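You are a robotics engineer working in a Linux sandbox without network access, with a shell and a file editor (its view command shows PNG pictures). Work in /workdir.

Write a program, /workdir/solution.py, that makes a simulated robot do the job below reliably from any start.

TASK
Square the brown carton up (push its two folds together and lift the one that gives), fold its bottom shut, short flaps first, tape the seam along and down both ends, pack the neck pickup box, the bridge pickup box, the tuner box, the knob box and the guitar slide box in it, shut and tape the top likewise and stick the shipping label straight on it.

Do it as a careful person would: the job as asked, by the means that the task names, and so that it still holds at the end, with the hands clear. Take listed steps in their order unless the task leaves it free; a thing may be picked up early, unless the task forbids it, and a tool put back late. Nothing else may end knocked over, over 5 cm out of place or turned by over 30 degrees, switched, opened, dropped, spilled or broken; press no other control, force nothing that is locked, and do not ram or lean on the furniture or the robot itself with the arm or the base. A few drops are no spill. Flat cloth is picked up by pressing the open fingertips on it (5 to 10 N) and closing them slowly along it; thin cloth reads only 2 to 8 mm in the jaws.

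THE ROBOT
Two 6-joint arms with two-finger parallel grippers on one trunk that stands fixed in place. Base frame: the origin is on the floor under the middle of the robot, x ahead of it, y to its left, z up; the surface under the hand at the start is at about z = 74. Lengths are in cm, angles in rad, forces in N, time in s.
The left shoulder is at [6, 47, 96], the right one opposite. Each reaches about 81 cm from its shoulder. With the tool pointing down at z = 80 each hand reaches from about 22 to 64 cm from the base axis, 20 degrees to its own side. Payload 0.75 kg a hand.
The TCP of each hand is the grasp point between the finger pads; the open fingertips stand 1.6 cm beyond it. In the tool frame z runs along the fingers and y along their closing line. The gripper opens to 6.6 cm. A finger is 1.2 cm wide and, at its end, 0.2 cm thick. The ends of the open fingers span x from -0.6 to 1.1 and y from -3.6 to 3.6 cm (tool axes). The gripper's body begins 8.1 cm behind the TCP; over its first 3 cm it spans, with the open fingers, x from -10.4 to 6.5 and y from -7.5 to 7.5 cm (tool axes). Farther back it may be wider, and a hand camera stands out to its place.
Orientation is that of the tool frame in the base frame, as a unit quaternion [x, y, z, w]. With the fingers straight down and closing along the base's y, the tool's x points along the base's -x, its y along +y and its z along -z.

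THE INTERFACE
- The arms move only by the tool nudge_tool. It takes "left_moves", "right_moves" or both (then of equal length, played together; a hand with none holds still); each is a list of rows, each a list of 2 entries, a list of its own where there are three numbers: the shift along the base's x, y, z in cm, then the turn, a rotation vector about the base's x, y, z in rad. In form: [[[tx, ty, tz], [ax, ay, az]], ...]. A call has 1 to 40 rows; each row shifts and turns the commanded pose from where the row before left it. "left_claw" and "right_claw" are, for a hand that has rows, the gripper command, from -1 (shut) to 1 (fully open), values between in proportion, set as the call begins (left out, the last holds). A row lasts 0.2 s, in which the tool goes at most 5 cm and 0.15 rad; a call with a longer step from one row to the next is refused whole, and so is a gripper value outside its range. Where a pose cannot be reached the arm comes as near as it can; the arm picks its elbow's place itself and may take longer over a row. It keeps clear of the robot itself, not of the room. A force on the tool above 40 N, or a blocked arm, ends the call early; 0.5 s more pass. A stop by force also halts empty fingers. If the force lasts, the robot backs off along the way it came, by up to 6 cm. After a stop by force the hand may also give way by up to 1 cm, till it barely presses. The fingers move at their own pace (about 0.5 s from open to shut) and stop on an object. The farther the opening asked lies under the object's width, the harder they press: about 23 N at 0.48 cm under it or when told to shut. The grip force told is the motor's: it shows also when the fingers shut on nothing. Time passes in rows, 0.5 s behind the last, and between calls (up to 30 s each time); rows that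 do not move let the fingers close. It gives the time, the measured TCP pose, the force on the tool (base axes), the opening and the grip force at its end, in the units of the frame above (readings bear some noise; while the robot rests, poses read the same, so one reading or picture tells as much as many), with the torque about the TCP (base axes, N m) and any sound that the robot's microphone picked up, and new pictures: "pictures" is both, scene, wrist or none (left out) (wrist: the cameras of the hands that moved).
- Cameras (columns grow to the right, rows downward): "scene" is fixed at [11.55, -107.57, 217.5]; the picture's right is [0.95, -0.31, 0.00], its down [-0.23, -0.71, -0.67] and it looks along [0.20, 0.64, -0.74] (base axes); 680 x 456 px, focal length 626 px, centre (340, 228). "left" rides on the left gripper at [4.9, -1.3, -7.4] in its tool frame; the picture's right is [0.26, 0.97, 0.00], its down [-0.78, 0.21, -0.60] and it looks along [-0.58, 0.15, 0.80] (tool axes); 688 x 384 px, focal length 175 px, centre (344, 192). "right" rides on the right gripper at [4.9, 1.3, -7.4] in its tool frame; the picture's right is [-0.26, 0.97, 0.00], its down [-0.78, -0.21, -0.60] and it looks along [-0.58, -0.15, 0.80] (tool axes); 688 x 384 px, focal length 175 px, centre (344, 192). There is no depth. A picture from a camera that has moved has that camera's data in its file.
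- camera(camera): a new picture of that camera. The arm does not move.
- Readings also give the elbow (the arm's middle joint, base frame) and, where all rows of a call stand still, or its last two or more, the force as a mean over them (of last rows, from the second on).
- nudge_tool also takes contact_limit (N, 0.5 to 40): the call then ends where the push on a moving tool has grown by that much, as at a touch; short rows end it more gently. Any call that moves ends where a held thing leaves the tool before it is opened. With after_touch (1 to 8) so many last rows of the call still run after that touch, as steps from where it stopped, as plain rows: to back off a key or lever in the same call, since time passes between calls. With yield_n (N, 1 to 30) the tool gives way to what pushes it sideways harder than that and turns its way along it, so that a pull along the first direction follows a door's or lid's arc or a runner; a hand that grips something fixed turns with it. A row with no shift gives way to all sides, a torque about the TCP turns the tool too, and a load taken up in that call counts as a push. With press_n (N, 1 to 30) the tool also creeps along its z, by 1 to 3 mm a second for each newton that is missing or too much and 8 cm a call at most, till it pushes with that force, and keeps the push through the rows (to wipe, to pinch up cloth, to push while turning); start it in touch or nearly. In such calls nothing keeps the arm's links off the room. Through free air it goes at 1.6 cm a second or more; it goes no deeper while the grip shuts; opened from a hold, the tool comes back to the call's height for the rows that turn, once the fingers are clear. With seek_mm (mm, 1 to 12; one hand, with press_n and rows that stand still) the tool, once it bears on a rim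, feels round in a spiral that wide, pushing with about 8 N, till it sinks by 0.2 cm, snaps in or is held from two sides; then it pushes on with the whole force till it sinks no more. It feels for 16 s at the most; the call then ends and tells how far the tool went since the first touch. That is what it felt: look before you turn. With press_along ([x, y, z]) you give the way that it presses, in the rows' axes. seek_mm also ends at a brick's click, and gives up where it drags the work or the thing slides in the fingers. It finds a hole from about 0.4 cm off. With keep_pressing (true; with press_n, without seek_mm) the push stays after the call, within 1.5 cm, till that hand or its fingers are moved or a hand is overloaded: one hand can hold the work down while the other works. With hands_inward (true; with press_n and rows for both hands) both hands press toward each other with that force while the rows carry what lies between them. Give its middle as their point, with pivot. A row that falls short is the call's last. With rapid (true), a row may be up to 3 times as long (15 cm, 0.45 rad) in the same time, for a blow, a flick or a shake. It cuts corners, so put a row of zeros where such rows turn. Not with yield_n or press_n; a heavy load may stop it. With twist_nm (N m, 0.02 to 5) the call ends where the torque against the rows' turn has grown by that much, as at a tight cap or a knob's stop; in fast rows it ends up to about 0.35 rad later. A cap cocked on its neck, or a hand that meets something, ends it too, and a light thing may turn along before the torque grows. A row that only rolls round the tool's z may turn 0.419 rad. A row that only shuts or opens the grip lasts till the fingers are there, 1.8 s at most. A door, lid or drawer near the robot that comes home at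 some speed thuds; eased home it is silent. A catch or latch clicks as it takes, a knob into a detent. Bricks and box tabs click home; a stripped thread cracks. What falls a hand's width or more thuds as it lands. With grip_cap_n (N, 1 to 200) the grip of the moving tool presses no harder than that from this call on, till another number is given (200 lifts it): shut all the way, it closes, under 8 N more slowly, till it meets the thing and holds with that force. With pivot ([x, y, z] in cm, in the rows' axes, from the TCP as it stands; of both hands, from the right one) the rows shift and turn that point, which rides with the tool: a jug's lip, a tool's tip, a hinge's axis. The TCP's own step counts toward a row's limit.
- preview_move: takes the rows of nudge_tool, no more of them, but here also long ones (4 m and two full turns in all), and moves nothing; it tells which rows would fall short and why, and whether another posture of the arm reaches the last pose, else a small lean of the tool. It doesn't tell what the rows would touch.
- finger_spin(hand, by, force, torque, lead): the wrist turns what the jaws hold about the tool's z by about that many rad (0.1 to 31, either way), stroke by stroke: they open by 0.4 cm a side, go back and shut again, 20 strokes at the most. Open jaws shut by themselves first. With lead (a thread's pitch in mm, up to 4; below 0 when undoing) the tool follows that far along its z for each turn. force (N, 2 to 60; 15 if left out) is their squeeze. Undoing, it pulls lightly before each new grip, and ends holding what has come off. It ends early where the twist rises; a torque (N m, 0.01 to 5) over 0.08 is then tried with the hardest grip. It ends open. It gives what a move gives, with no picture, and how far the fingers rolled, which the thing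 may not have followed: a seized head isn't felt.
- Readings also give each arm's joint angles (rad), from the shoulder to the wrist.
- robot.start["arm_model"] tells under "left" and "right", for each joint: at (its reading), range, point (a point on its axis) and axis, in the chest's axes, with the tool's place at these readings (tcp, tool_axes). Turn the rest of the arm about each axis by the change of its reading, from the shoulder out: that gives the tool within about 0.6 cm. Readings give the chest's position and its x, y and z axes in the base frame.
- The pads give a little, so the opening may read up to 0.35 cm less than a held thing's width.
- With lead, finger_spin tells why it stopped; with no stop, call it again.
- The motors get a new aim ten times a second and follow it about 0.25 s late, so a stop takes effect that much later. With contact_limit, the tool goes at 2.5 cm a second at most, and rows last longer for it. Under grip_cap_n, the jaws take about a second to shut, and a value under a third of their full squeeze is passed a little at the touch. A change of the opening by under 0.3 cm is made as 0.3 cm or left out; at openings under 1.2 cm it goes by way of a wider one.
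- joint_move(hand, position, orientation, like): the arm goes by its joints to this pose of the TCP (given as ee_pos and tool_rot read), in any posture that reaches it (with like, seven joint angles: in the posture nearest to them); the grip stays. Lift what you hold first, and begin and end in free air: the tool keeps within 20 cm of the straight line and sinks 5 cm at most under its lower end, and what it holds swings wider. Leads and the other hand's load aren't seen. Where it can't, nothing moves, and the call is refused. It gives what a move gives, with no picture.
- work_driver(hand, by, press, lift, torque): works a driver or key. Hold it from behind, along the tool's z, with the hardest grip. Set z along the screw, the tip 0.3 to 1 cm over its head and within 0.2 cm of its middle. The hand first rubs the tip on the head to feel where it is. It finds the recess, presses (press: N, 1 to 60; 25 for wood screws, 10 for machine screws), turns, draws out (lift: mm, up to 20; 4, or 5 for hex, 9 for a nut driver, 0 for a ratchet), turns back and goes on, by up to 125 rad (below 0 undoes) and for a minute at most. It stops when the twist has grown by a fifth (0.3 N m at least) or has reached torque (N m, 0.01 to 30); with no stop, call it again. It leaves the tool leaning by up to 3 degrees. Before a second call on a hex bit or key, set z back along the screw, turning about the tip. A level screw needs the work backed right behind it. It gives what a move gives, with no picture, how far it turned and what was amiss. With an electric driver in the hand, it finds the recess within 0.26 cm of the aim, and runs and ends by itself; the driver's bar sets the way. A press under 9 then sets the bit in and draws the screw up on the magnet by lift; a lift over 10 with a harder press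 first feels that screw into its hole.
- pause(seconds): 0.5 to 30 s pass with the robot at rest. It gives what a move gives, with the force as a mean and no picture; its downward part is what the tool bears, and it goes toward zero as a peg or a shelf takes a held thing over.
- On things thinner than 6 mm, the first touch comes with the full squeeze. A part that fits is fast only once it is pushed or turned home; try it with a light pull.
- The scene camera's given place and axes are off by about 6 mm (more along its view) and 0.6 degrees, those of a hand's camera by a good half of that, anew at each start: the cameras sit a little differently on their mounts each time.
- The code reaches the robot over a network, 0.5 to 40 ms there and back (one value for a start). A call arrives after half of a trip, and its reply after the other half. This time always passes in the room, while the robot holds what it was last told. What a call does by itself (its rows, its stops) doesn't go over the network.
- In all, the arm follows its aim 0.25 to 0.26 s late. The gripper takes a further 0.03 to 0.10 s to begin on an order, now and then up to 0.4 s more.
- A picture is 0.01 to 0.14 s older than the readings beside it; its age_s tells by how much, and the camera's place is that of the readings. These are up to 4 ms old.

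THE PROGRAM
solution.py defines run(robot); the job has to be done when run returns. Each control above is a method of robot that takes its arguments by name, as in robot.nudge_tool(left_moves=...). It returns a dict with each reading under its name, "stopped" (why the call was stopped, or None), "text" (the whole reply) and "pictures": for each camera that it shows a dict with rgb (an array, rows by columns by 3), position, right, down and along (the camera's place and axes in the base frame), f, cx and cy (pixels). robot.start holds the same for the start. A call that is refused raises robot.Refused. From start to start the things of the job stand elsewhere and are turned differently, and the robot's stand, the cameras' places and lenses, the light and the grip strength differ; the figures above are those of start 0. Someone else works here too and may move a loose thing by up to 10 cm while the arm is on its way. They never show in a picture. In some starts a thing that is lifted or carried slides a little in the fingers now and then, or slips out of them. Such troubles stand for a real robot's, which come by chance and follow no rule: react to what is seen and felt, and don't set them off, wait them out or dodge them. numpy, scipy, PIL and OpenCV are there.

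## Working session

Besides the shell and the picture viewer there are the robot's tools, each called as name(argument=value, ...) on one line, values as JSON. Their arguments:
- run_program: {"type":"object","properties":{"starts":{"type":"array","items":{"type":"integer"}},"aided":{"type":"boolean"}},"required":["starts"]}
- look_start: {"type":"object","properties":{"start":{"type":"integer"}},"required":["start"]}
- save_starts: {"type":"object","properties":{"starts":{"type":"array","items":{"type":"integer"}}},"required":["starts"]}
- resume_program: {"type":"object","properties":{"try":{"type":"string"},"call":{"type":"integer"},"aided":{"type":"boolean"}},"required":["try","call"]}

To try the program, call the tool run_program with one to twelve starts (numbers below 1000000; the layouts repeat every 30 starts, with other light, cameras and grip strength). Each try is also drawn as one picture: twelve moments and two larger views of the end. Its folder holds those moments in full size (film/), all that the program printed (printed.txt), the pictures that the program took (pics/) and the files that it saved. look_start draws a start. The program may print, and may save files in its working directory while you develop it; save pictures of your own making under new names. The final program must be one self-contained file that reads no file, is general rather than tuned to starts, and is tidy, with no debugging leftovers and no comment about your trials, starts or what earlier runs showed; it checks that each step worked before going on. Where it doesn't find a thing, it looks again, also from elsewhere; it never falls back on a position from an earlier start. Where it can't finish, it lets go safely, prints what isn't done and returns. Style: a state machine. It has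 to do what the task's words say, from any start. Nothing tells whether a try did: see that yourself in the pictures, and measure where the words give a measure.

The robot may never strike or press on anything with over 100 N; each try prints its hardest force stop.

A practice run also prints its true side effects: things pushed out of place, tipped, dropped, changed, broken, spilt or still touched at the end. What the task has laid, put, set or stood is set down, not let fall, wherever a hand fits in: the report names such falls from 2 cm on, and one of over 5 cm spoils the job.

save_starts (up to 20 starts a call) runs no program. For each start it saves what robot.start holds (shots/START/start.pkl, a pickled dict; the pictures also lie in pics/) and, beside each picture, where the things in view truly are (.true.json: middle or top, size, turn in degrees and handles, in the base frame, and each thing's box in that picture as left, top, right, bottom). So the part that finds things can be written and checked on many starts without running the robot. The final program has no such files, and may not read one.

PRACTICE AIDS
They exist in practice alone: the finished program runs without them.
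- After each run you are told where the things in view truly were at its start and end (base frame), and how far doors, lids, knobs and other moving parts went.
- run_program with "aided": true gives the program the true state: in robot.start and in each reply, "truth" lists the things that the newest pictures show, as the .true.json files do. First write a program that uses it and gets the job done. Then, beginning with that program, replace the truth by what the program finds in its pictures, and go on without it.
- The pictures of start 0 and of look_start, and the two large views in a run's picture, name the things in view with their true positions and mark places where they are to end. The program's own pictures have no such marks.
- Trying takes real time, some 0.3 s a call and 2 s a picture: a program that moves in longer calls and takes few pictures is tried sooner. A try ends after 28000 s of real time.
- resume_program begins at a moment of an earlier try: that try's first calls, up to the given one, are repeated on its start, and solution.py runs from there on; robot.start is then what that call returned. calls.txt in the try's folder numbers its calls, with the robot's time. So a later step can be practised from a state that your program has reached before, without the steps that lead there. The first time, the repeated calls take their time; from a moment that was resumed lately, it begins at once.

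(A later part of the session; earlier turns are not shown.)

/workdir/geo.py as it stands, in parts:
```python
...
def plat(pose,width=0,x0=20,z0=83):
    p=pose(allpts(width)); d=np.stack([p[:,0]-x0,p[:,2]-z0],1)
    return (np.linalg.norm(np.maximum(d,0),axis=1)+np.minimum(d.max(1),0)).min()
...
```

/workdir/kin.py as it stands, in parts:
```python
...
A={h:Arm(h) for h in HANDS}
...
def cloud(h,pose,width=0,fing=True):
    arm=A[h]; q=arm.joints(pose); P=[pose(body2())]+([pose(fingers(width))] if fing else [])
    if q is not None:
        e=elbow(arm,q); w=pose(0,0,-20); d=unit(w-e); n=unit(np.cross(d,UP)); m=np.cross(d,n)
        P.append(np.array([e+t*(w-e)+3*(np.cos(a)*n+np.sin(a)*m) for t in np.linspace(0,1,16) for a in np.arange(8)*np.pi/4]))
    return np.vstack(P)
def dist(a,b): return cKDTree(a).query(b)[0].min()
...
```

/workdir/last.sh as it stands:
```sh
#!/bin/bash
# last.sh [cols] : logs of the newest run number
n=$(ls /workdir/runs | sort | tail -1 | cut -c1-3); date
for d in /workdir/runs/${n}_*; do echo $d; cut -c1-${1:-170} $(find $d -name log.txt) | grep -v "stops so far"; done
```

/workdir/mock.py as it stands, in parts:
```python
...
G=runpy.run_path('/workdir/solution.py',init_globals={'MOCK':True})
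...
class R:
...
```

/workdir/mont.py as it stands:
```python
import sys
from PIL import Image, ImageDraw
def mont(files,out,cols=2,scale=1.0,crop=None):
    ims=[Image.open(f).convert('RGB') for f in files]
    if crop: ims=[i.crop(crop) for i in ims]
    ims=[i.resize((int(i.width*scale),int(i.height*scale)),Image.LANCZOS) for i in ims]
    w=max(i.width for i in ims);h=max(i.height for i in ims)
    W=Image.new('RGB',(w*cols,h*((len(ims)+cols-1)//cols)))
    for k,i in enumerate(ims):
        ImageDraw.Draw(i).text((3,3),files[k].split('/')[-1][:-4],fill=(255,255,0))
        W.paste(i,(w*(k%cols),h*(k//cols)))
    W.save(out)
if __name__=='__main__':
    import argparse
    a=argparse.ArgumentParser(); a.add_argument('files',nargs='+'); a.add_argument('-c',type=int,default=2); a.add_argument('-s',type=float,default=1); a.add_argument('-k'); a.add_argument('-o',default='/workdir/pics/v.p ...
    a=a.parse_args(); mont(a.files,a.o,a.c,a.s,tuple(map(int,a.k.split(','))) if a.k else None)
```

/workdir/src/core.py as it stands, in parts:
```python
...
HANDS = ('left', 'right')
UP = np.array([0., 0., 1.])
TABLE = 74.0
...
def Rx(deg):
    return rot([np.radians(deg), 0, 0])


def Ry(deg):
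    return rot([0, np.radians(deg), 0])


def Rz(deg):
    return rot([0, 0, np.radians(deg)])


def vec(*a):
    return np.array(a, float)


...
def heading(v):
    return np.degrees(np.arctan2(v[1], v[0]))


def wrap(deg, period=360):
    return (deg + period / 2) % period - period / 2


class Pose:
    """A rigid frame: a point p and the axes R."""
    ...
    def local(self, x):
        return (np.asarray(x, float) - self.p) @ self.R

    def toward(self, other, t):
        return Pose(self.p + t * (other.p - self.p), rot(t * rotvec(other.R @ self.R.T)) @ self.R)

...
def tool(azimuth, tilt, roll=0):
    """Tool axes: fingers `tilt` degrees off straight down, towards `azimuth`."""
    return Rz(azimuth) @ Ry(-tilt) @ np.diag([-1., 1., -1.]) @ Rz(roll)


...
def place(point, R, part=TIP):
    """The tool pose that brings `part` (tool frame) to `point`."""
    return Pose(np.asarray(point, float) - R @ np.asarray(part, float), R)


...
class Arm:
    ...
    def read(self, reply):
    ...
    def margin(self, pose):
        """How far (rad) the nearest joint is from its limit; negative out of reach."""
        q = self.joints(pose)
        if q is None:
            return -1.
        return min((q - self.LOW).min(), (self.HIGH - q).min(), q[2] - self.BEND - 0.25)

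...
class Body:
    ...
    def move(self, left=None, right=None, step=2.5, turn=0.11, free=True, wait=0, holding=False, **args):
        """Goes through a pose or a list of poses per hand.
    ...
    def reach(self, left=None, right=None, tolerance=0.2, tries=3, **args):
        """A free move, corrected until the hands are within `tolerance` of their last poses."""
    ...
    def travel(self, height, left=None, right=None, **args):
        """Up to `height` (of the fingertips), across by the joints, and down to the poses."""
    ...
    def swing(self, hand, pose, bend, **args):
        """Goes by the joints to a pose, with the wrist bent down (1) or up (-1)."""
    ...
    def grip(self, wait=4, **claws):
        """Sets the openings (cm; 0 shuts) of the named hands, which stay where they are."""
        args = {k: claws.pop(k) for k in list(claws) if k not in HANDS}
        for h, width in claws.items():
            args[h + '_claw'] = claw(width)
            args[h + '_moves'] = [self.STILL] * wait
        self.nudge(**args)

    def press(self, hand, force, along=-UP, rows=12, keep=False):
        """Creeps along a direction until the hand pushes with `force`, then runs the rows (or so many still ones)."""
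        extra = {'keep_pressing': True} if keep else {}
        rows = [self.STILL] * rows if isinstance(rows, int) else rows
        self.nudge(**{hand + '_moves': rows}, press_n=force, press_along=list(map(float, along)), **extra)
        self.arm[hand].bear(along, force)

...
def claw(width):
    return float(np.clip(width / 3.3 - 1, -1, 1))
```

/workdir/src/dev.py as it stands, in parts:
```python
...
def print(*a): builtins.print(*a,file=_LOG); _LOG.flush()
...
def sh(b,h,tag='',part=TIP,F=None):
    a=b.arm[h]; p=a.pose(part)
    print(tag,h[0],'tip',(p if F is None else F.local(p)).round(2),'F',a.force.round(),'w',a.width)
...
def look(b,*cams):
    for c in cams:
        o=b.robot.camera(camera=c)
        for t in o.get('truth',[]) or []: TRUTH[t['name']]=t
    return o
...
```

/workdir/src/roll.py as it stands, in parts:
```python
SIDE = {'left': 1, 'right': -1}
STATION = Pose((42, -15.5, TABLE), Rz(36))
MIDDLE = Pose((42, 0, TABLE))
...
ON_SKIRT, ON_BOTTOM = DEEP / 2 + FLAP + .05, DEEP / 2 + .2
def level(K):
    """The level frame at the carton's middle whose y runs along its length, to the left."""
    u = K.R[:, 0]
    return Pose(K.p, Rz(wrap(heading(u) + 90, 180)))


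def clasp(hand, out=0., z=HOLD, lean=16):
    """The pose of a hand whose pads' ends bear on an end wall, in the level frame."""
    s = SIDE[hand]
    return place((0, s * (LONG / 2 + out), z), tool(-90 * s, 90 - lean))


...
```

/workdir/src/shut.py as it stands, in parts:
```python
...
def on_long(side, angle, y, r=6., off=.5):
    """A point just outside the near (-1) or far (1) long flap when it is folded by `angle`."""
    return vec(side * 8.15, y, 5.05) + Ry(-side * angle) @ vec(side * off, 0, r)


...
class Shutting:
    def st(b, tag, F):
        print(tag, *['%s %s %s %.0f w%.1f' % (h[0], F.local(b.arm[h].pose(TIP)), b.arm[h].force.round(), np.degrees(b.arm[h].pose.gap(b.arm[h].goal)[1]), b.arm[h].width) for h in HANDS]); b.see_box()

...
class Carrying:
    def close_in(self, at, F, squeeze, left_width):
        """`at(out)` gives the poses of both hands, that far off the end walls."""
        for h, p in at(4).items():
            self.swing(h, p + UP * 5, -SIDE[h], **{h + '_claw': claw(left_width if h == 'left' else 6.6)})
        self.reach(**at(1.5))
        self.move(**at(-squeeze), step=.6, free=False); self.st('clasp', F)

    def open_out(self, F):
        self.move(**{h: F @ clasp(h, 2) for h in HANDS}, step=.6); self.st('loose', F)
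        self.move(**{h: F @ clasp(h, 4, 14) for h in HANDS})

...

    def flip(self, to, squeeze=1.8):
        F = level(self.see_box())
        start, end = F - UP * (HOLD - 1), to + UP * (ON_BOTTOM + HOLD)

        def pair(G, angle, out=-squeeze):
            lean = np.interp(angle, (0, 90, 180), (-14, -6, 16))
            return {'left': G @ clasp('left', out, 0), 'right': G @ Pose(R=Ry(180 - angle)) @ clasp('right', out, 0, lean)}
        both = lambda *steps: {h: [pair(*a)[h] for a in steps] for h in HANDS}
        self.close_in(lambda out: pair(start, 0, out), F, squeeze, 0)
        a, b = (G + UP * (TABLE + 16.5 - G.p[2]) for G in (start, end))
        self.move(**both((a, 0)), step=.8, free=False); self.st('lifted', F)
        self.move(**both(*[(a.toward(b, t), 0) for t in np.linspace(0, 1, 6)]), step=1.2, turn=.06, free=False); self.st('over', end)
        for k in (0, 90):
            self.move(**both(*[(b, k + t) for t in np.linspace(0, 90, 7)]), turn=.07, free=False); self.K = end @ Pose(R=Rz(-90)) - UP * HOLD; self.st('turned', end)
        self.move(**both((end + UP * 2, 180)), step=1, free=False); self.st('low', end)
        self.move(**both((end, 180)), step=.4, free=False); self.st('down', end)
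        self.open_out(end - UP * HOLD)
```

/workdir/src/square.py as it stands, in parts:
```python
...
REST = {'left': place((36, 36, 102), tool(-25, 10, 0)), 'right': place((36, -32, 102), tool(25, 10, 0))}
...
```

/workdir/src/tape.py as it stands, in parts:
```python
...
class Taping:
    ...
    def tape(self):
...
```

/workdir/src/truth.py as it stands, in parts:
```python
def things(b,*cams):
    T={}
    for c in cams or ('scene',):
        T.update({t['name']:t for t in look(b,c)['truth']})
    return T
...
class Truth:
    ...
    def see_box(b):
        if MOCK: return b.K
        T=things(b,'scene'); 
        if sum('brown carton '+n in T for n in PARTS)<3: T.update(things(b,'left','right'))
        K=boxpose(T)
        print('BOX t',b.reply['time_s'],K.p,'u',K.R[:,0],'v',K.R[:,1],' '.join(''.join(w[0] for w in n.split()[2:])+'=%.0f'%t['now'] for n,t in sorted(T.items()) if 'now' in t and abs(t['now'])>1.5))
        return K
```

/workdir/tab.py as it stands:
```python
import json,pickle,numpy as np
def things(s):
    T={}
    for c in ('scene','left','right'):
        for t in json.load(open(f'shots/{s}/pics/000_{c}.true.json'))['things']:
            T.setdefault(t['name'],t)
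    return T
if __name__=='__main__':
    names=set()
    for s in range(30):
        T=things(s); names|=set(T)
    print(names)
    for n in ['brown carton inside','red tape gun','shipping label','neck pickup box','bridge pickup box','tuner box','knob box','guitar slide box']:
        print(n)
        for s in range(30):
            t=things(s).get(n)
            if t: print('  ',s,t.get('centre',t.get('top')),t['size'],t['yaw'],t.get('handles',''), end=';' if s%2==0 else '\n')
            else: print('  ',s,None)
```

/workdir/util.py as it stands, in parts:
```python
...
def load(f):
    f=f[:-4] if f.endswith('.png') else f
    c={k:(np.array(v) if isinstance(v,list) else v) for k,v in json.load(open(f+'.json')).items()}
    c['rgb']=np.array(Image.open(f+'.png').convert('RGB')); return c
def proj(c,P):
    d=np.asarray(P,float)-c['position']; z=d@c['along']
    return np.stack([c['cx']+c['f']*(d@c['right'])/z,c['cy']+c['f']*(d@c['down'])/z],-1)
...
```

```bash
cd /workdir && python3 - <<'E'
s=open('src/shut.py').read()
i=s.index("    def flip(self")
s=s[:i]+'''    def flip(self, to, squeeze=1.8):
        F = level(self.see_box())
        start, end = F + UP * .4, to + UP * (ON_BOTTOM - .6)

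        def pair(G, angle, out=-squeeze):
            turn = Ry(180 - angle)
            left = clasp('left', out, 0, np.interp(angle, (0, 180), (9, 14))) + turn @ vec(0, 0, 3)
            right = Pose(R=turn) @ clasp('right', out, 1.3, np.interp(angle, (0, 90, 180), (-16, -6, 16)))
            return {'left': G @ left, 'right': G @ right}
        both = lambda *steps: {h: [pair(*a)[h] for a in steps] for h in HANDS}
        self.close_in(lambda out: pair(start, 0, out), F, squeeze, 0)
        a, b = (G + UP * (TABLE + 18 - G.p[2]) for G in (start, end))
        self.move(**both((a, 0)), step=.8, free=False); self.st('lifted', F)
        self.move(**both(*[(a.toward(b, t), 0) for t in np.linspace(0, 1, 6)]), step=1.2, turn=.06, free=False); self.st('over', end)
        for k in (0, 90):
            self.move(**both(*[(b, k + t) for t in np.linspace(0, 90, 7)]), turn=.07, free=False); self.K = end @ Pose(R=Rz(-90)); self.st('turned', end)
        self.move(**both((end + UP * 2.5, 180)), step=1, free=False); self.st('low', end)
        self.move(**both((end, 180)), step=.4, free=False); self.st('down', end)
        self.open_out(end + UP * .6)
'''
s=s.replace('''        for h, p in at(4).items():
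            self.swing(h, p + UP * 5,''','''        for h, p in at(2.5).items():
            self.swing(h, p + UP * 7,''')
s=s.replace('''        self.move(**{h: F @ clasp(h, 2) for h in HANDS}, step=.6); self.st('loose', F)
        self.move(**{h: F @ clasp(h, 4, 14) for h in HANDS})''','''        away = {h: F.R[:, 1] * SIDE[h] for h in HANDS}
        self.move(**{h: self.arm[h].goal + away[h] * 3.8 + UP * .5 for h in HANDS}, step=.6); self.st('loose', F)
        self.move(**{h: F @ clasp(h, 4, 15) for h in HANDS})''')
open('src/shut.py','w').write(s)
E
cat > src/pack.py <<'E'


FLOOR = -4.5
ITEMS = {'neck pickup box': (8.5, 5, 3.6), 'bridge pickup box': (8.5, 5, 3.6), 'tuner box': (9, 5.2, 3.4),
         'knob box': (5.5, 5, 2.6), 'guitar slide box': (7.2, 3, 3)}
# Per box: the hand, what it lies on, and (y, lean) where it goes down and where it ends.
BERTHS = {'neck pickup box': ('left', 0, (-1, 6), (-3.5, 10)), 'bridge pickup box': ('left', 0, (3.5, 0), (-1.5, 7)),
          'tuner box': ('left', 0, (5.3, -5), (4.8, -3)), 'knob box': ('left', 3.5, (4, 0), (4, 0)),
          'guitar slide box': ('right', 3.6, (-2, 0), (-2, 0))}
PITCH = 8


def on_short(side, angle, r=6., off=.5):
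    """A point just outside the left (1) or right (-1) short flap when it is folded by `angle`."""
    return vec(0, side * 11.15, 4.7) + Rx(side * angle) @ vec(0, side * off, r)


class Packing:
    def splay(self):
        F = level(self.see_box())
        short = lambda h, a, up=0: F @ place(on_short(SIDE[h], a, 6, -.6) + UP * up + (-1.5, 0, 0), tool(0, 5))
        for h in HANDS:
            self.swing(h, short(h, 0, 6) + F.R[:, 1] * SIDE[h] * 3, 1, **{h + '_claw': -1})
        F = level(self.see_box())
        self.reach(**{h: [short(h, 14, 5), short(h, 14)] for h in HANDS}); self.st('in', F)
        self.move(**{h: [short(h, a) for a in (0, -20, -40, -60, -80)] for h in HANDS}, step=.8, free=False); self.st('shorts', F)
        self.move(**{h: [short(h, -50, 1), short(h, -20, 5)] for h in HANDS}, step=1.5); self.st('free', F)
        F = level(self.see_box())
        turn = {'left': (-1, tool(-90, 35)), 'right': (1, tool(45, 40))}
        long = lambda h, a, up=0: F @ place(on_long(turn[h][0], a, 0, 6.3, -.6) + UP * up, turn[h][1])
        self.reach(**{h: [long(h, 12, 6), long(h, 12)] for h in HANDS}); self.st('in', F)
        self.move(**{h: [long(h, a) for a in (0, -20, -40, -60)] for h in HANDS}, step=.8, free=False); self.st('longs', F)
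        self.move(**{h: [long(h, a) for a in (-80, -100)] for h in HANDS}, step=.8, free=False); self.st('longs', F)
        self.move(**{h: [long(h, -60, 1), long(h, -40, 7)] for h in HANDS}, step=1.5); self.st('free', F)
        self.move(**REST); self.see_box()

    def pack(self, name):
        hand, under, down, end = BERTHS[name]
        arm, (length, width, height) = self.arm[hand], ITEMS[name]
        I = self.see_item(name)
        out = heading(I.p - arm.shoulder)
        hold = Pose(I.p + UP * (height / 2 - .1), tool(out + wrap(I.yaw - out, 180), PITCH))
        self.travel(94, **{hand: hold + UP * 5, hand + '_claw': claw(width + 2)})
        self.reach(**{hand: hold}, step=1.2)
        self.grip(**{hand: 0}); sh(self, hand, 'got')
        F = level(self.see_box())
        at = lambda y, lean, up: F @ Pose((1.2, y, FLOOR + under + height - .1 + up), Rx(-SIDE[hand] * lean) @ tool(0, PITCH))
        self.travel(96, **{hand: at(down[0] * .6, down[1], 15 - under)}, holding=True)
        self.reach(**{hand: [at(down[0] * .8, down[1], 7), at(*down, 3)]}, holding=True); self.where(name, F)
        self.move(**{hand: [at(*down, .9), at(*end, .9)]}, step=.6, free=False, holding=True); self.where(name, F); sh(self, hand, 'slid', F=F)
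        self.press(hand, 5, rows=6); sh(self, hand, 'set', F=F); self.where(name, F)
        self.grip(**{hand: width + .8})
        self.move(**{hand: [at(*end, 2.5), at(end[0] * .6, end[1], 15 - under)]}, step=1.5)
        look(self, hand); self.see_box(); self.where(None, level(self.see_box()), hand)
E
cat >> src/truth.py <<'E'
    def see_item(b,name):
        for cam in ('scene','left','right'):
            t=things(b,cam).get(name)
            if t: return Pose(t['centre'],Rz(t['yaw']))
    def where(b,name,F,cam='scene'):
        T=things(b,cam)
        print('  ',*['%s %s y%.0f t%.0f'%(n[:4],F.local(t['centre']).round(1),wrap(t['yaw']-F.yaw,180),t['tilt']) for n,t in T.items() if n.endswith('box') and (n==name or name is None) and abs(F.local(t['centre'])[1])<13])
E
cat > src/t1.py <<'E'
class Job(Truth,Squaring,Turning,Shutting,Carrying,Taping,Packing,Body): pass
def run(robot):
    self=b=Job(robot); b.K=STATION@Pose((0,0,ON_SKIRT),Rz(-90))
    try:
        b.flip(MIDDLE+(-1,0,0)); b.K=MIDDLE@Pose((0,0,ON_BOTTOM),Rz(-90)); b.splay()
        for n in ITEMS:
            b.pack(n)
            if n=='knob box': b.move(left=REST['left'])
    except (Failed,AssertionError) as e: print('FAILED',repr(e)); b.see_box()
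E
cat > b.sh <<'E'
#!/bin/bash
cd /workdir; ./mk.sh src/square.py src/truth.py src/roll.py src/shut.py src/tape.py src/pack.py "$@"
E
chmod +x b.sh; ./b.sh src/t1.py; LQ="[-0.7,0,1.7,0,1.2,0]" RQ="[-0.3,0.3,1.5,0,0.8,0]" python3 mock.py 7
```

```text
FAILED Failed('the left hand cannot reach [43. -1. 93.]')
mock: arms both ['splay:759', 'reach:261'] 0.8
mock: arms both ['splay:759', 'reach:267'] 1.1
mock: arms both ['splay:759', 'reach:267'] 0.5
mock: arms both ['splay:759', 'reach:267'] 1.1
mock: arms both ['splay:760', 'move:245'] 0.4
mock ok 37 calls 88 s
```

```bash
cd /workdir && cat > /tmp/s.py <<'E'
exec(open('/workdir/kin.py').read())
def on_long(side, angle, y, r=6., off=.5):
    return vec(side * 8.15, y, 5.05) + Ry(-side * angle) @ vec(side * off, 0, r)
F=Pose((43,0,79.25))
for la,lt in ((-90,35),(-105,35),(-90,45),(-105,45)):
  for ra,rt in ((45,40),(60,45),(75,46),(75,55),(90,50)):
    o=[]
    for a in (12,-20,-60,-100):
        L=F@place(on_long(-1,a,0,6.3,-.6),tool(la,lt)); R=F@place(on_long(1,a,0,6.3,-.6),tool(ra,rt))
        o.append('%4.1f %5.2f %5.2f p%4.1f'%(dist(cloud('left',L),cloud('right',R)),A['left'].margin(L),A['right'].margin(R),plat(L,0,16,83)))
    print(la,lt,ra,rt,' | '.join(o))
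E
python3 /tmp/s.py
```

```text
-90 35 45 40  0.9  0.75  0.62 p19.1 |  3.3  0.82  0.53 p16.9 |  8.5  0.84  0.40 p12.9 | 10.5  0.78  0.31 p 8.8
-90 35 60 45  2.9  0.75  0.63 p19.1 |  4.9  0.82  0.54 p16.9 | 10.7  0.84  0.41 p12.9 | 12.7  0.78  0.31 p 8.8
-90 35 75 46  4.5  0.75  0.58 p19.1 |  7.2  0.82  0.48 p16.9 | 12.3  0.84  0.32 p12.9 | 14.3  0.78  0.22 p 8.8
-90 35 75 55  6.3  0.75  0.60 p19.1 |  8.3  0.82  0.51 p16.9 | 12.8  0.84  0.36 p12.9 | 14.7  0.78  0.25 p 8.8
-90 35 90 50  7.1  0.75  0.48 p19.1 | 10.1  0.82  0.36 p16.9 | 14.7  0.84  0.16 p12.9 | 16.6  0.78  0.03 p 8.8
-105 35 45 40  0.1  0.67  0.62 p20.7 |  1.5  0.75  0.53 p18.3 |  7.0  0.78  0.40 p14.2 |  9.1  0.72  0.31 p10.2
-105 35 60 45  2.2  0.67  0.63 p20.7 |  3.1  0.75  0.54 p18.3 |  9.2  0.78  0.41 p14.2 | 11.2  0.72  0.31 p10.2
-105 35 75 46  4.0  0.67  0.58 p20.7 |  5.1  0.75  0.48 p18.3 | 10.8  0.78  0.32 p14.2 | 13.0  0.72  0.22 p10.2
-105 35 75 55  5.4  0.67  0.60 p20.7 |  6.2  0.75  0.51 p18.3 | 11.2  0.78  0.36 p14.2 | 13.2  0.72  0.25 p10.2
-105 35 90 50  5.2  0.67  0.48 p20.7 |  8.0  0.75  0.36 p18.3 | 13.1  0.78  0.16 p14.2 | 15.1  0.72  0.03 p10.2
-90 45 45 40  1.7  0.78  0.62 p18.0 |  4.5  0.85  0.53 p15.7 |  9.5  0.86  0.40 p11.7 | 11.3  0.79  0.31 p 7.6
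-90 45 60 45  4.4  0.78  0.63 p18.0 |  6.2  0.85  0.54 p15.7 | 11.5  0.86  0.41 p11.7 | 13.5  0.79  0.31 p 7.6
-90 45 75 46  6.4  0.78  0.58 p18.0 |  8.6  0.85  0.48 p15.7 | 13.2  0.86  0.32 p11.7 | 15.1  0.79  0.22 p 7.6
-90 45 75 55  7.1  0.78  0.60 p18.0 |  9.7  0.85  0.51 p15.7 | 13.7  0.86  0.36 p11.7 | 15.5  0.79  0.25 p 7.6
-90 45 90 50  7.6  0.78  0.48 p18.0 | 11.5  0.85  0.36 p15.7 | 15.7  0.86  0.16 p11.7 | 17.5  0.79  0.03 p 7.6
-105 45 45 40  1.0  0.69  0.62 p20.0 |  2.3  0.76  0.53 p17.4 |  7.4  0.79  0.40 p13.2 |  9.3  0.72  0.31 p 9.5
-105 45 60 45  3.6  0.69  0.63 p20.0 |  3.9  0.76  0.54 p17.4 |  9.6  0.79  0.41 p13.2 | 11.6  0.72  0.31 p 9.5
-105 45 75 46  5.8  0.69  0.58 p20.0 |  6.2  0.76  0.48 p17.4 | 11.1  0.79  0.32 p13.2 | 13.2  0.72  0.22 p 9.5
-105 45 75 55  6.6  0.69  0.60 p20.0 |  7.4  0.76  0.51 p17.4 | 11.6  0.79  0.36 p13.2 | 13.5  0.72  0.25 p 9.5
-105 45 90 50  7.1  0.69  0.48 p20.0 |  9.2  0.76  0.36 p17.4 | 13.6  0.79  0.16 p13.2 | 15.4  0.72  0.03 p 9.5
```

```bash
cd /workdir && python3 - <<'E'
s=open('src/pack.py').read()
s=s.replace("(-1, tool(-90, 35)), 'right': (1, tool(45, 40))","(-1, tool(-90, 42)), 'right': (1, tool(75, 46))")
s=s.replace("self.travel(96, **{hand: at(down[0] * .6, down[1], 15 - under)}, holding=True)","above = at(SIDE[hand] * 3.5, 4, 15.5 - under)\n        self.travel(92.5, **{hand: above}, holding=True)")
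s=s.replace("[at(down[0] * .8, down[1], 7), at(*down, 3)]","[at(*down, 8 - under), at(*down, 3)]")
s=s.replace("at(end[0] * .6, end[1], 15 - under)]","at(end[0] * .6, end[1], 8 - under), above]")
s=s.replace("self.travel(94, **{hand: hold","self.travel(92, **{hand: hold")
open('src/pack.py','w').write(s)
E
./b.sh src/t1.py; LQ="[-0.7,0,1.7,0,1.2,0]" RQ="[-0.3,0.3,1.5,0,0.8,0]" python3 mock.py 7
```

```text
mock ok 95 calls 200 s
```

```bash
cd /workdir && sed -i 's/self.travel(92.5, /self.travel(93.5, /' src/pack.py && ./b.sh src/t1.py; LQ="[-0.7,0,1.7,0,1.2,0]" RQ="[-0.3,0.3,1.5,0,0.8,0]" python3 mock.py 7
```

```text
mock ok 95 calls 200 s
```

resume_program(try="090_start7", call=208, aided=true)

```text
start 7: the program ran to its end; ended at 414 s after 57 calls; force stops 1, the hardest at 46 N; side effects: ship neck is still touched; picture: runs/091_start7/film.png
truly, at the start (base frame, cm): neck pickup box middle [34.3, 33.8, 75.8], turned -113.0 degrees; brown carton inside top [44.3, 14.0, 82.3], turned -90.0 degrees; bridge pickup box middle [49.5, 39.4, 75.8], turned 130.0 degrees; tuner box middle [37.9, 51.3, 75.7], turned 65.0 degrees; knob box middle [52.6, 52.6, 75.3], turned -135.0 degrees; guitar slide box middle [56.0, -43.1, 75.5], turned 74.0 degrees; shipping label middle [59.3, 38.0, 81.5], turned -90.0 degrees; brown carton back bottom flap middle [39.7, -2.0, 75.1], turned to 0.0 degrees (shut 90.0, open 0.0); brown carton right bottom flap middle [40.1, -5.0, 74.5], turned to -0.0 degrees (shut 90.0, open 0.0); brown carton front bottom flap middle [39.7, 14.0, 74.2], turned to 0.0 degrees (shut 90.0, open 0.0); brown carton left bottom flap middle [40.1, 17.0, 74.8], turned to 0.0 degrees (shut 90.0, open 0.0); brown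 carton back wall middle [48.8, -2.0, 75.1], turned to 178.0 degrees (shut 90.0, open 0.0); brown carton right wall middle [48.8, -5.0, 74.5], turned to 2.0 degrees (shut 90.0, open 0.0); brown carton left wall middle [48.8, 17.0, 74.8], turned to 2.0 degrees (shut 90.0, open 0.0); brown carton back top flap middle [57.9, -2.0, 75.1], turned to 0.0 degrees (shut 90.0, open 0.0); brown carton right top flap middle [57.5, -5.0, 74.5], turned to -0.0 degrees (shut 90.0, open 0.0)
truly, at the end (base frame, cm): brown carton middle [49.3, 1.9, 79.2], turned -84.0 degrees; brown carton inside top [41.2, 1.0, 74.8], turned -84.0 degrees; bridge pickup box middle [49.5, 39.4, 75.8], turned 130.0 degrees; tuner box middle [37.9, 51.3, 75.7], turned 65.0 degrees; knob box middle [52.6, 52.6, 75.3], turned -135.0 degrees; guitar slide box middle [56.0, -43.1, 75.5], turned 74.0 degrees; shipping label middle [59.3, 38.0, 81.5], turned -90.0 degrees; brown carton left top flap middle [39.8, 14.4, 87.2], turned to -35.7 degrees (shut 90.0, open 0.0); brown carton left wall middle [40.0, 12.1, 79.2], turned to 89.5 degrees (shut 90.0, open 0.0); brown carton left bottom flap middle [40.5, 8.0, 74.5], turned to 89.8 degrees (shut 90.0, open 0.0); brown carton right top flap middle [42.6, -12.4, 87.3], turned to -33.6 degrees (shut 90.0, open 0.0); label feeder middle [61.9, 38.0, 77.7], turned -90.0 degrees; brown carton back bottom flap middle [37.1, 0.5, 74.2], turned to 90.0 degrees (shut 90.0, open 0.0); brown carton back wall middle [33.0, 0.1, 79.2], turned to 90.5 degrees (shut 90.0, open 0.0); brown carton right wall middle [42.3, -10.2, 79.2], turned to 89.5 degrees (shut 90.0, open 0.0); brown carton front bottom flap middle [45.3, 1.4, 74.2], turned to 90.1 degrees (shut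 90.0, open 0.0)
truly, parts that move: brown carton back bottom flap turns from 90 (shut) to 0 (open) degrees: 0 at the start, 0 to 90.3 on the way, 90 at the end; brown carton right bottom flap turns from 90 (shut) to 0 (open) degrees: -0 at the start, -0 to 90 on the way, 89.9 at the end; brown carton front bottom flap turns from 90 (shut) to 0 (open) degrees: 0 at the start, 0 to 90.2 on the way, 90.1 at the end; brown carton left bottom flap turns from 90 (shut) to 0 (open) degrees: 0 at the start, 0 to 90 on the way, 89.8 at the end; brown carton back wall turns from 90 (shut) to 0 (open) degrees: 178 at the start, 90.4 to 178 on the way, 90.5 at the end; brown carton right wall turns from 90 (shut) to 0 (open) degrees: 2 at the start, 2 to 89.6 on the way, 89.5 at the end; brown carton left wall turns from 90 (shut) to 0 (open) degrees: 2 at the start, 2 to 89.6 on the way, 89.5 at the end; brown carton back top flap turns from 90 (shut) to 0 (open) degrees: 0 at the start, -99.9 to 1.5 on the way, -49.6 at the end
```

```bash
cd /workdir && ./last.sh 190 | sed 's/ bbf=90//; s/ bw=9.//; s/ fbf=90//; s/ lbf=90//; s/ lw=..//; s/ rbf=90//; s/ rw=..//'; python3 mont.py runs/091_start7/film/0[7-9]*.png runs/091_start7/film/1*.png -c 3 -s 0.75
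```

```text
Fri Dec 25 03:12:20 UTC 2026
/workdir/runs/091_start7
BOX t 326.3 [ 42.18 -16.01  87.14] u [ 0.6 -0.8  0. ] v [ 0. -0. -1.]
clasp l [-0.34  9.74 -2.55] [-13.  23.  10.] 0 w0.0 r [ -0.82 -13.15  -1.03] [ 22. -12.  -6.] 4 w6.6
BOX t 343.6 [ 42.75 -17.75  87.14] u [ 0.59 -0.81 -0.  ] v [ 0.  0. -1.]
lifted l [-0.06  9.87  0.18] [ -0.  -1. -12.] 2 w0.0 r [ -0.57 -12.81   3.46] [20. -9. -4.] 4 w6.6
BOX t 345.3 [ 42.8  -17.35  90.7 ] u [ 0.58 -0.81  0.08] v [ 0.05 -0.06 -1.  ]
over l [ 1.83 11.29 10.11] [-7. 12.  3.] 3 w0.0 r [  1.88 -11.68  11.57] [ 8. -9. -6.] 3 w6.6
BOX t 349.9 [42.99 -0.02 91.33] u [-0.   -1.   -0.01] v [ 0.    0.01 -1.  ]
turned l [ 5.14 11.66 13.15] [ 3.  8. -8.] 3 w0.0 r [  2.56 -11.03  12.89] [-7. -9.  4.] 2 w6.6
BOX t 355.4 [43.53  0.48 91.98] u [-0.07 -1.    0.01] v [ 1.   -0.07  0.  ]
turned l [ 1.98 11.19 16.1 ] [ 9.  8. -4.] 3 w0.0 r [  2.12 -11.74  13.84] [10. -7. -7.] 4 w6.6
BOX t 361.0 [43.21 -0.06 92.3 ] u [-0.03 -1.   -0.04] v [ 0.01 -0.04  1.  ]
low l [ 1.75 11.25  5.49] [-6. 14.  4.] 3 w0.0 r [  1.83 -11.68   3.27] [ -6. -14.   4.] 3 w6.6
BOX t 363.7 [42.97 -0.01 81.78] u [-0.02 -1.   -0.03] v [ 0.   -0.03  1.  ]
down l [ 1.89 11.35  3.02] [-7. 17.  6.] 3 w0.0 r [  1.89 -11.59   1.04] [ -6. -14.   8.] 3 w6.6
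BOX t 365.7 [43.09  0.04 79.44] u [-0.02 -1.   -0.02] v [-0.   -0.02  1.  ]
loose l [ 0.04 13.12  3.2 ] [ 7. -3. -8.] 0 w0.0 r [  0.06 -13.3    1.23] [ 6.  3. -8.] 0 w6.6
BOX t 367.6 [41.55  0.11 79.23] u [ 0.01 -1.   -0.  ] v [-0. -0.  1.]
BOX t 369.4 [41.56  0.11 79.23] u [ 0.01 -1.   -0.  ] v [-0. -0.  1.]
BOX t 382.4 [41.55  0.1  79.23] u [ 0.01 -1.   -0.  ] v [-0. -0.  1.]
in l [-1.53  9.13 10.28] [ 1. -1.  4.] 0 w0.0 r [-1.53 -9.05 10.39] [ 2.  2. -4.] 0 w0.0
BOX t 385.1 [41.52  0.06 79.23] u [ 0.01 -1.   -0.  ] v [ 0. -0.  1.]
shorts l [-2.1  16.15  6.4 ] [ 1. -5.  6.] 1 w0.0 r [ -2.04 -16.2    6.86] [-2.  3.  6.] 1 w0.0
BOX t 388.5 [41.16  0.15 79.23] u [ 0.01 -1.   -0.  ] v [ 0. -0.  1.] ltf=-75 rtf=-71
free l [-1.52 12.93 15.12] [-9.  9. -2.] 0 w0.0 r [ -1.52 -12.66  15.67] [-7. -8. -3.] 0 w0.0
BOX t 390.6 [41.25  0.15 79.23] u [ 0. -1. -0.] v [-0. -0.  1.] ltf=-36 rtf=-34
BOX t 390.6 [41.25  0.15 79.23] u [ 0. -1. -0.] v [-0. -0.  1.] ltf=-36 rtf=-34
in l [-6.21  0.09 10.95] [ 2. -0.  4.] 0 w0.0 r [ 6.2  -0.04 11.13] [11.  9. -3.] 0 w0.0
BOX t 397.1 [41.23  0.15 79.25] u [ 0. -1.  0.] v [-0.  0.  1.] ltf=-36 rtf=-34
longs l [-10.99   0.48   9.25] [ 9. -2.  8.] 3 w0.0 r [12.06  1.69 10.12] [-14.  -7.   6.] 2 w0.0
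BOX t 399.9 [41.15  1.   79.22] u [ 0.11 -0.99  0.  ] v [-0.  0.  1.] btf=-40 ftf=-44 ltf=-36 rtf=-34
longs l [-12.83   0.24   5.  ] [5. 0. 8.] 2 w0.0 r [13.72  1.65  6.47] [-0.  2.  8.] 2 w0.0
BOX t 401.6 [41.15  1.   79.23] u [ 0.11 -0.99 -0.  ] v [-0. -0.  1.] btf=-100 ftf=-85 ltf=-36 rtf=-34
free l [-11.6    0.17  16.51] [ 1. -2. -7.] 0 w0.0 r [11.83  0.17 17.32] [ 3.  2. -5.] 0 w0.0
BOX t 404.1 [41.15  0.97 79.22] u [ 0.1  -0.99 -0.  ] v [-0. -0.  1.] btf=-50 ftf=-42 ltf=-36 rtf=-34
BOX t 407.7 [41.15  0.97 79.22] u [ 0.1  -0.99 -0.  ] v [-0. -0.  1.] btf=-50 ftf=-42 ltf=-36 rtf=-34
STOP stopped in row 1 (left hand): the force on the tool passed its limit at 46 N (the readings
FAILED Failed('stopped in row 1 (left hand): the force on the tool passed its limit at 46 N (the readings are from after the stop); the commanded pose is now the measured one')
BOX t 414.4 [41.15  0.97 79.22] u [ 0.1  -0.99 -0.  ] v [-0. -0.  1.] ltf=-36 rtf=-34
```

View /workdir/pics/v.png

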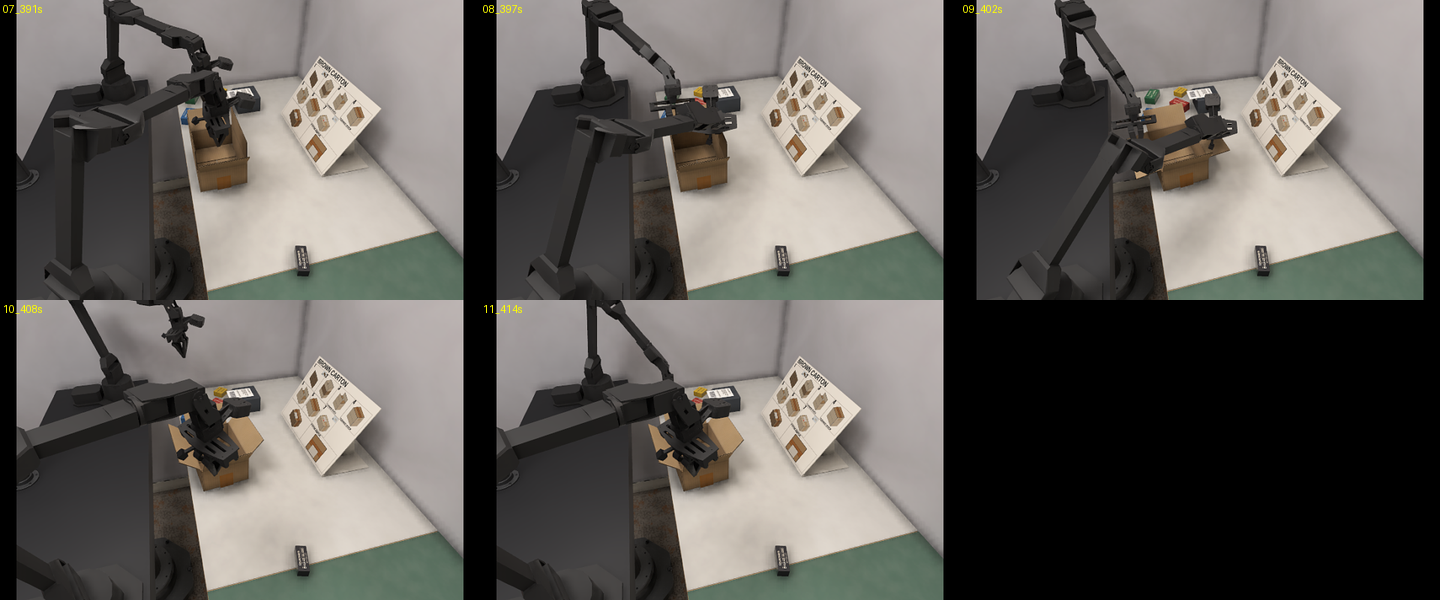

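```bash
cd /workdir && tail -8 runs/091_start7/calls.txt; cat > src/t1.py <<'E'
class Job(Truth,Squaring,Turning,Shutting,Carrying,Taping,Packing,Body): pass
def run(robot):
    self=b=Job(robot); b.K=MIDDLE@Pose((0,0,ON_BOTTOM),Rz(-90))
    try:
        self.travel(95,right=place((34,-62,100),tool(-28,10)))
        T=things(b,'scene')
        for name,(length,width,height) in ITEMS.items():
            hand=BERTHS[name][0]; arm=self.arm[hand]; t=T[name]; I=Pose(t['centre'],Rz(t['yaw']))
            out = heading(I.p - arm.shoulder)
            hold = Pose(I.p + UP * (height / 2 - .1), tool(out + wrap(I.yaw - out, 180), PITCH))
            self.travel(92, **{hand: hold + UP * 9, hand + '_claw': 1}); look(b,hand)
            self.reach(**{hand: hold+UP*3.2}, step=1.2); look(b,hand); print(name,I.p,I.yaw)
            if name=='knob box':
                F=level(b.see_box())
                self.travel(93.5,left=F@Pose((1.2,3.5,14.5),Rx(-4)@tool(0,8))); look(b,'left')
                self.reach(left=F@Pose((1.2,-1,7),Rx(-6)@tool(0,8))); look(b,'left')
                self.travel(95,left=REST['left'])
    except (Failed,AssertionError) as e: print('FAILED',repr(e)); b.see_box()
E
./b.sh src/t1.py; LQ="[-0.3,0,1.7,0,1.2,0]" RQ="[0.3,0.3,1.5,0,0.8,0]" python3 mock.py 7
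```

```text
258 404.1 s camera
259 407.7 s nudge_tool
260 407.7 s camera
261 407.7 s camera
262 412.0 s nudge_tool
263 413.6 s nudge_tool
264 414.4 s nudge_tool
265 414.4 s camera
FAILED Failed('the left hand cannot reach [ 36.  36. 104.]')
mock ok 26 calls 43 s
```

```bash
cd /workdir && sed -i "s|                self.travel(95,left=REST\['left'\])|                self.move(left=F@Pose((1.2,3.5,14.5),Rx(-4)@tool(0,8))); self.travel(93,left=REST['left'])|" src/t1.py && ./b.sh src/t1.py; LQ="[-0.3,0,1.7,0,1.2,0]" RQ="[0.3,0.3,1.5,0,0.8,0]" python3 mock.py 7
```

```text
mock ok 33 calls 56 s
```

resume_program(try="091_start7", call=260, aided=true)

```text
start 7: the program ran to its end; ended at 456 s after 36 calls; force stops 0; side effects: none; picture: runs/092_start7/film.png
truly, at the start (base frame, cm): neck pickup box middle [34.3, 33.8, 75.8], turned -113.0 degrees; brown carton inside top [44.3, 14.0, 82.3], turned -90.0 degrees; bridge pickup box middle [49.5, 39.4, 75.8], turned 130.0 degrees; tuner box middle [37.9, 51.3, 75.7], turned 65.0 degrees; knob box middle [52.6, 52.6, 75.3], turned -135.0 degrees; guitar slide box middle [56.0, -43.1, 75.5], turned 74.0 degrees; shipping label middle [59.3, 38.0, 81.5], turned -90.0 degrees; brown carton back bottom flap middle [39.7, -2.0, 75.1], turned to 0.0 degrees (shut 90.0, open 0.0); brown carton right bottom flap middle [40.1, -5.0, 74.5], turned to -0.0 degrees (shut 90.0, open 0.0); brown carton front bottom flap middle [39.7, 14.0, 74.2], turned to 0.0 degrees (shut 90.0, open 0.0); brown carton left bottom flap middle [40.1, 17.0, 74.8], turned to 0.0 degrees (shut 90.0, open 0.0); brown carton back wall middle [48.8, -2.0, 75.1], turned to 178.0 degrees (shut 90.0, open 0.0); brown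 carton right wall middle [48.8, -5.0, 74.5], turned to 2.0 degrees (shut 90.0, open 0.0); brown carton left wall middle [48.8, 17.0, 74.8], turned to 2.0 degrees (shut 90.0, open 0.0); brown carton back top flap middle [57.9, -2.0, 75.1], turned to 0.0 degrees (shut 90.0, open 0.0); brown carton right top flap middle [57.5, -5.0, 74.5], turned to -0.0 degrees (shut 90.0, open 0.0)
truly, at the end (base frame, cm): brown carton middle [49.3, 1.9, 79.2], turned -84.0 degrees; brown carton inside top [41.2, 1.0, 74.8], turned -84.0 degrees; bridge pickup box middle [49.5, 39.4, 75.8], turned 130.0 degrees; tuner box middle [37.9, 51.3, 75.7], turned 65.0 degrees; knob box middle [52.6, 52.6, 75.3], turned -135.0 degrees; guitar slide box middle [56.0, -43.1, 75.5], turned 74.0 degrees; shipping label middle [59.3, 38.0, 81.5], turned -90.0 degrees; brown carton left top flap middle [39.8, 14.4, 87.2], turned to -35.7 degrees (shut 90.0, open 0.0); brown carton right top flap middle [42.6, -12.4, 87.3], turned to -33.6 degrees (shut 90.0, open 0.0); brown carton left wall middle [40.0, 12.1, 79.2], turned to 89.5 degrees (shut 90.0, open 0.0); brown carton right wall middle [42.3, -10.2, 79.2], turned to 89.5 degrees (shut 90.0, open 0.0); label feeder middle [61.9, 38.0, 77.7], turned -90.0 degrees; brown carton right bottom flap middle [41.9, -6.1, 74.5], turned to 89.8 degrees (shut 90.0, open 0.0); brown carton back top flap middle [30.0, -0.3, 86.9], turned to -49.6 degrees (shut 90.0, open 0.0); brown carton left bottom flap middle [40.5, 8.0, 74.5], turned to 89.8 degrees (shut 90.0, open 0.0); brown carton front top flap middle [52.0, 2.1, 87.3], turned to -42.0 degrees (shut 90.0, open 0.0)
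truly, parts that move: brown carton back bottom flap turns from 90 (shut) to 0 (open) degrees: 0 at the start, 0 to 90.3 on the way, 90 at the end; brown carton right bottom flap turns from 90 (shut) to 0 (open) degrees: -0 at the start, -0 to 90 on the way, 89.8 at the end; brown carton front bottom flap turns from 90 (shut) to 0 (open) degrees: 0 at the start, 0 to 90.2 on the way, 90.1 at the end; brown carton left bottom flap turns from 90 (shut) to 0 (open) degrees: 0 at the start, 0 to 90 on the way, 89.8 at the end; brown carton back wall turns from 90 (shut) to 0 (open) degrees: 178 at the start, 90.4 to 178 on the way, 90.5 at the end; brown carton right wall turns from 90 (shut) to 0 (open) degrees: 2 at the start, 2 to 89.6 on the way, 89.5 at the end; brown carton left wall turns from 90 (shut) to 0 (open) degrees: 2 at the start, 2 to 89.6 on the way, 89.5 at the end; brown carton back top flap turns from 90 (shut) to 0 (open) degrees: 0 at the start, -99.9 to 1.5 on the way, -49.6 at the end
```

```bash
cd /workdir && ./last.sh 120; ls runs/092_start7/pics/*.png | tr '\n' ' '; cat > /tmp/o.py <<'E'
import sys,glob,os; sys.path.insert(0,'/workdir'); os.chdir('/workdir')
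from util import *
from tab import things
import itertools
T=things(7); fs=sorted(glob.glob('runs/092_start7/pics/*left.png')+glob.glob('runs/092_start7/pics/*right.png')); out=[]
for f in fs:
    c=load(f); im=c['rgb'].copy()
    for n,t in T.items():
        if n.endswith('box'):
            P=np.array([(a,b,d) for d in (-.5,.5) for a,b in ((-.5,-.5),(.5,-.5),(.5,.5),(-.5,.5))])*t['size']@Rz(t['yaw']).T+t['centre']
            if ((P-c['position'])@c['along']).min()>1: cv2.polylines(im,[proj(c,P[4:]).round().astype(np.int32)],True,(255,0,255),1)
    o='/tmp/'+os.path.basename(f); Image.fromarray(im).save(o); out.append(o)
from mont import mont
mont([out[i] for i in (0,1,2,3,5,7,8,9)],'pics/v.png',2)
E
python3 /tmp/o.py
```

```text
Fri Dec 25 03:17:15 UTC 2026
/workdir/runs/092_start7
neck pickup box [34.3 33.8 75.8] -113.0
bridge pickup box [49.5 39.4 75.8] 130.0
tuner box [37.9 51.3 75.7] 65.0
knob box [52.6 52.6 75.3] -135.0
BOX t 436.3 [41.23  1.02 79.2 ] u [ 0.11 -0.99  0.  ] v [0. 0. 1.] ltf=-36 lw=90
guitar slide box [ 56.  -43.1  75.5] 74.0
runs/092_start7/pics/310_scene.png runs/092_start7/pics/312_scene.png runs/092_start7/pics/314_left.png runs/092_start7/pics/316_left.png runs/092_start7/pics/318_left.png runs/092_start7/pics/322_left.png runs/092_start7/pics/324_left.png runs/092_start7/pics/327_left.png runs/092_start7/pics/330_left.png runs/092_start7/pics/332_left.png runs/092_start7/pics/333_scene.png runs/092_start7/pics/334_left.png runs/092_start7/pics/335_right.png runs/092_start7/pics/337_left.png runs/092_start7/pics/340_left.png runs/092_start7/pics/344_right.png runs/092_start7/pics/347_right.png 
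```

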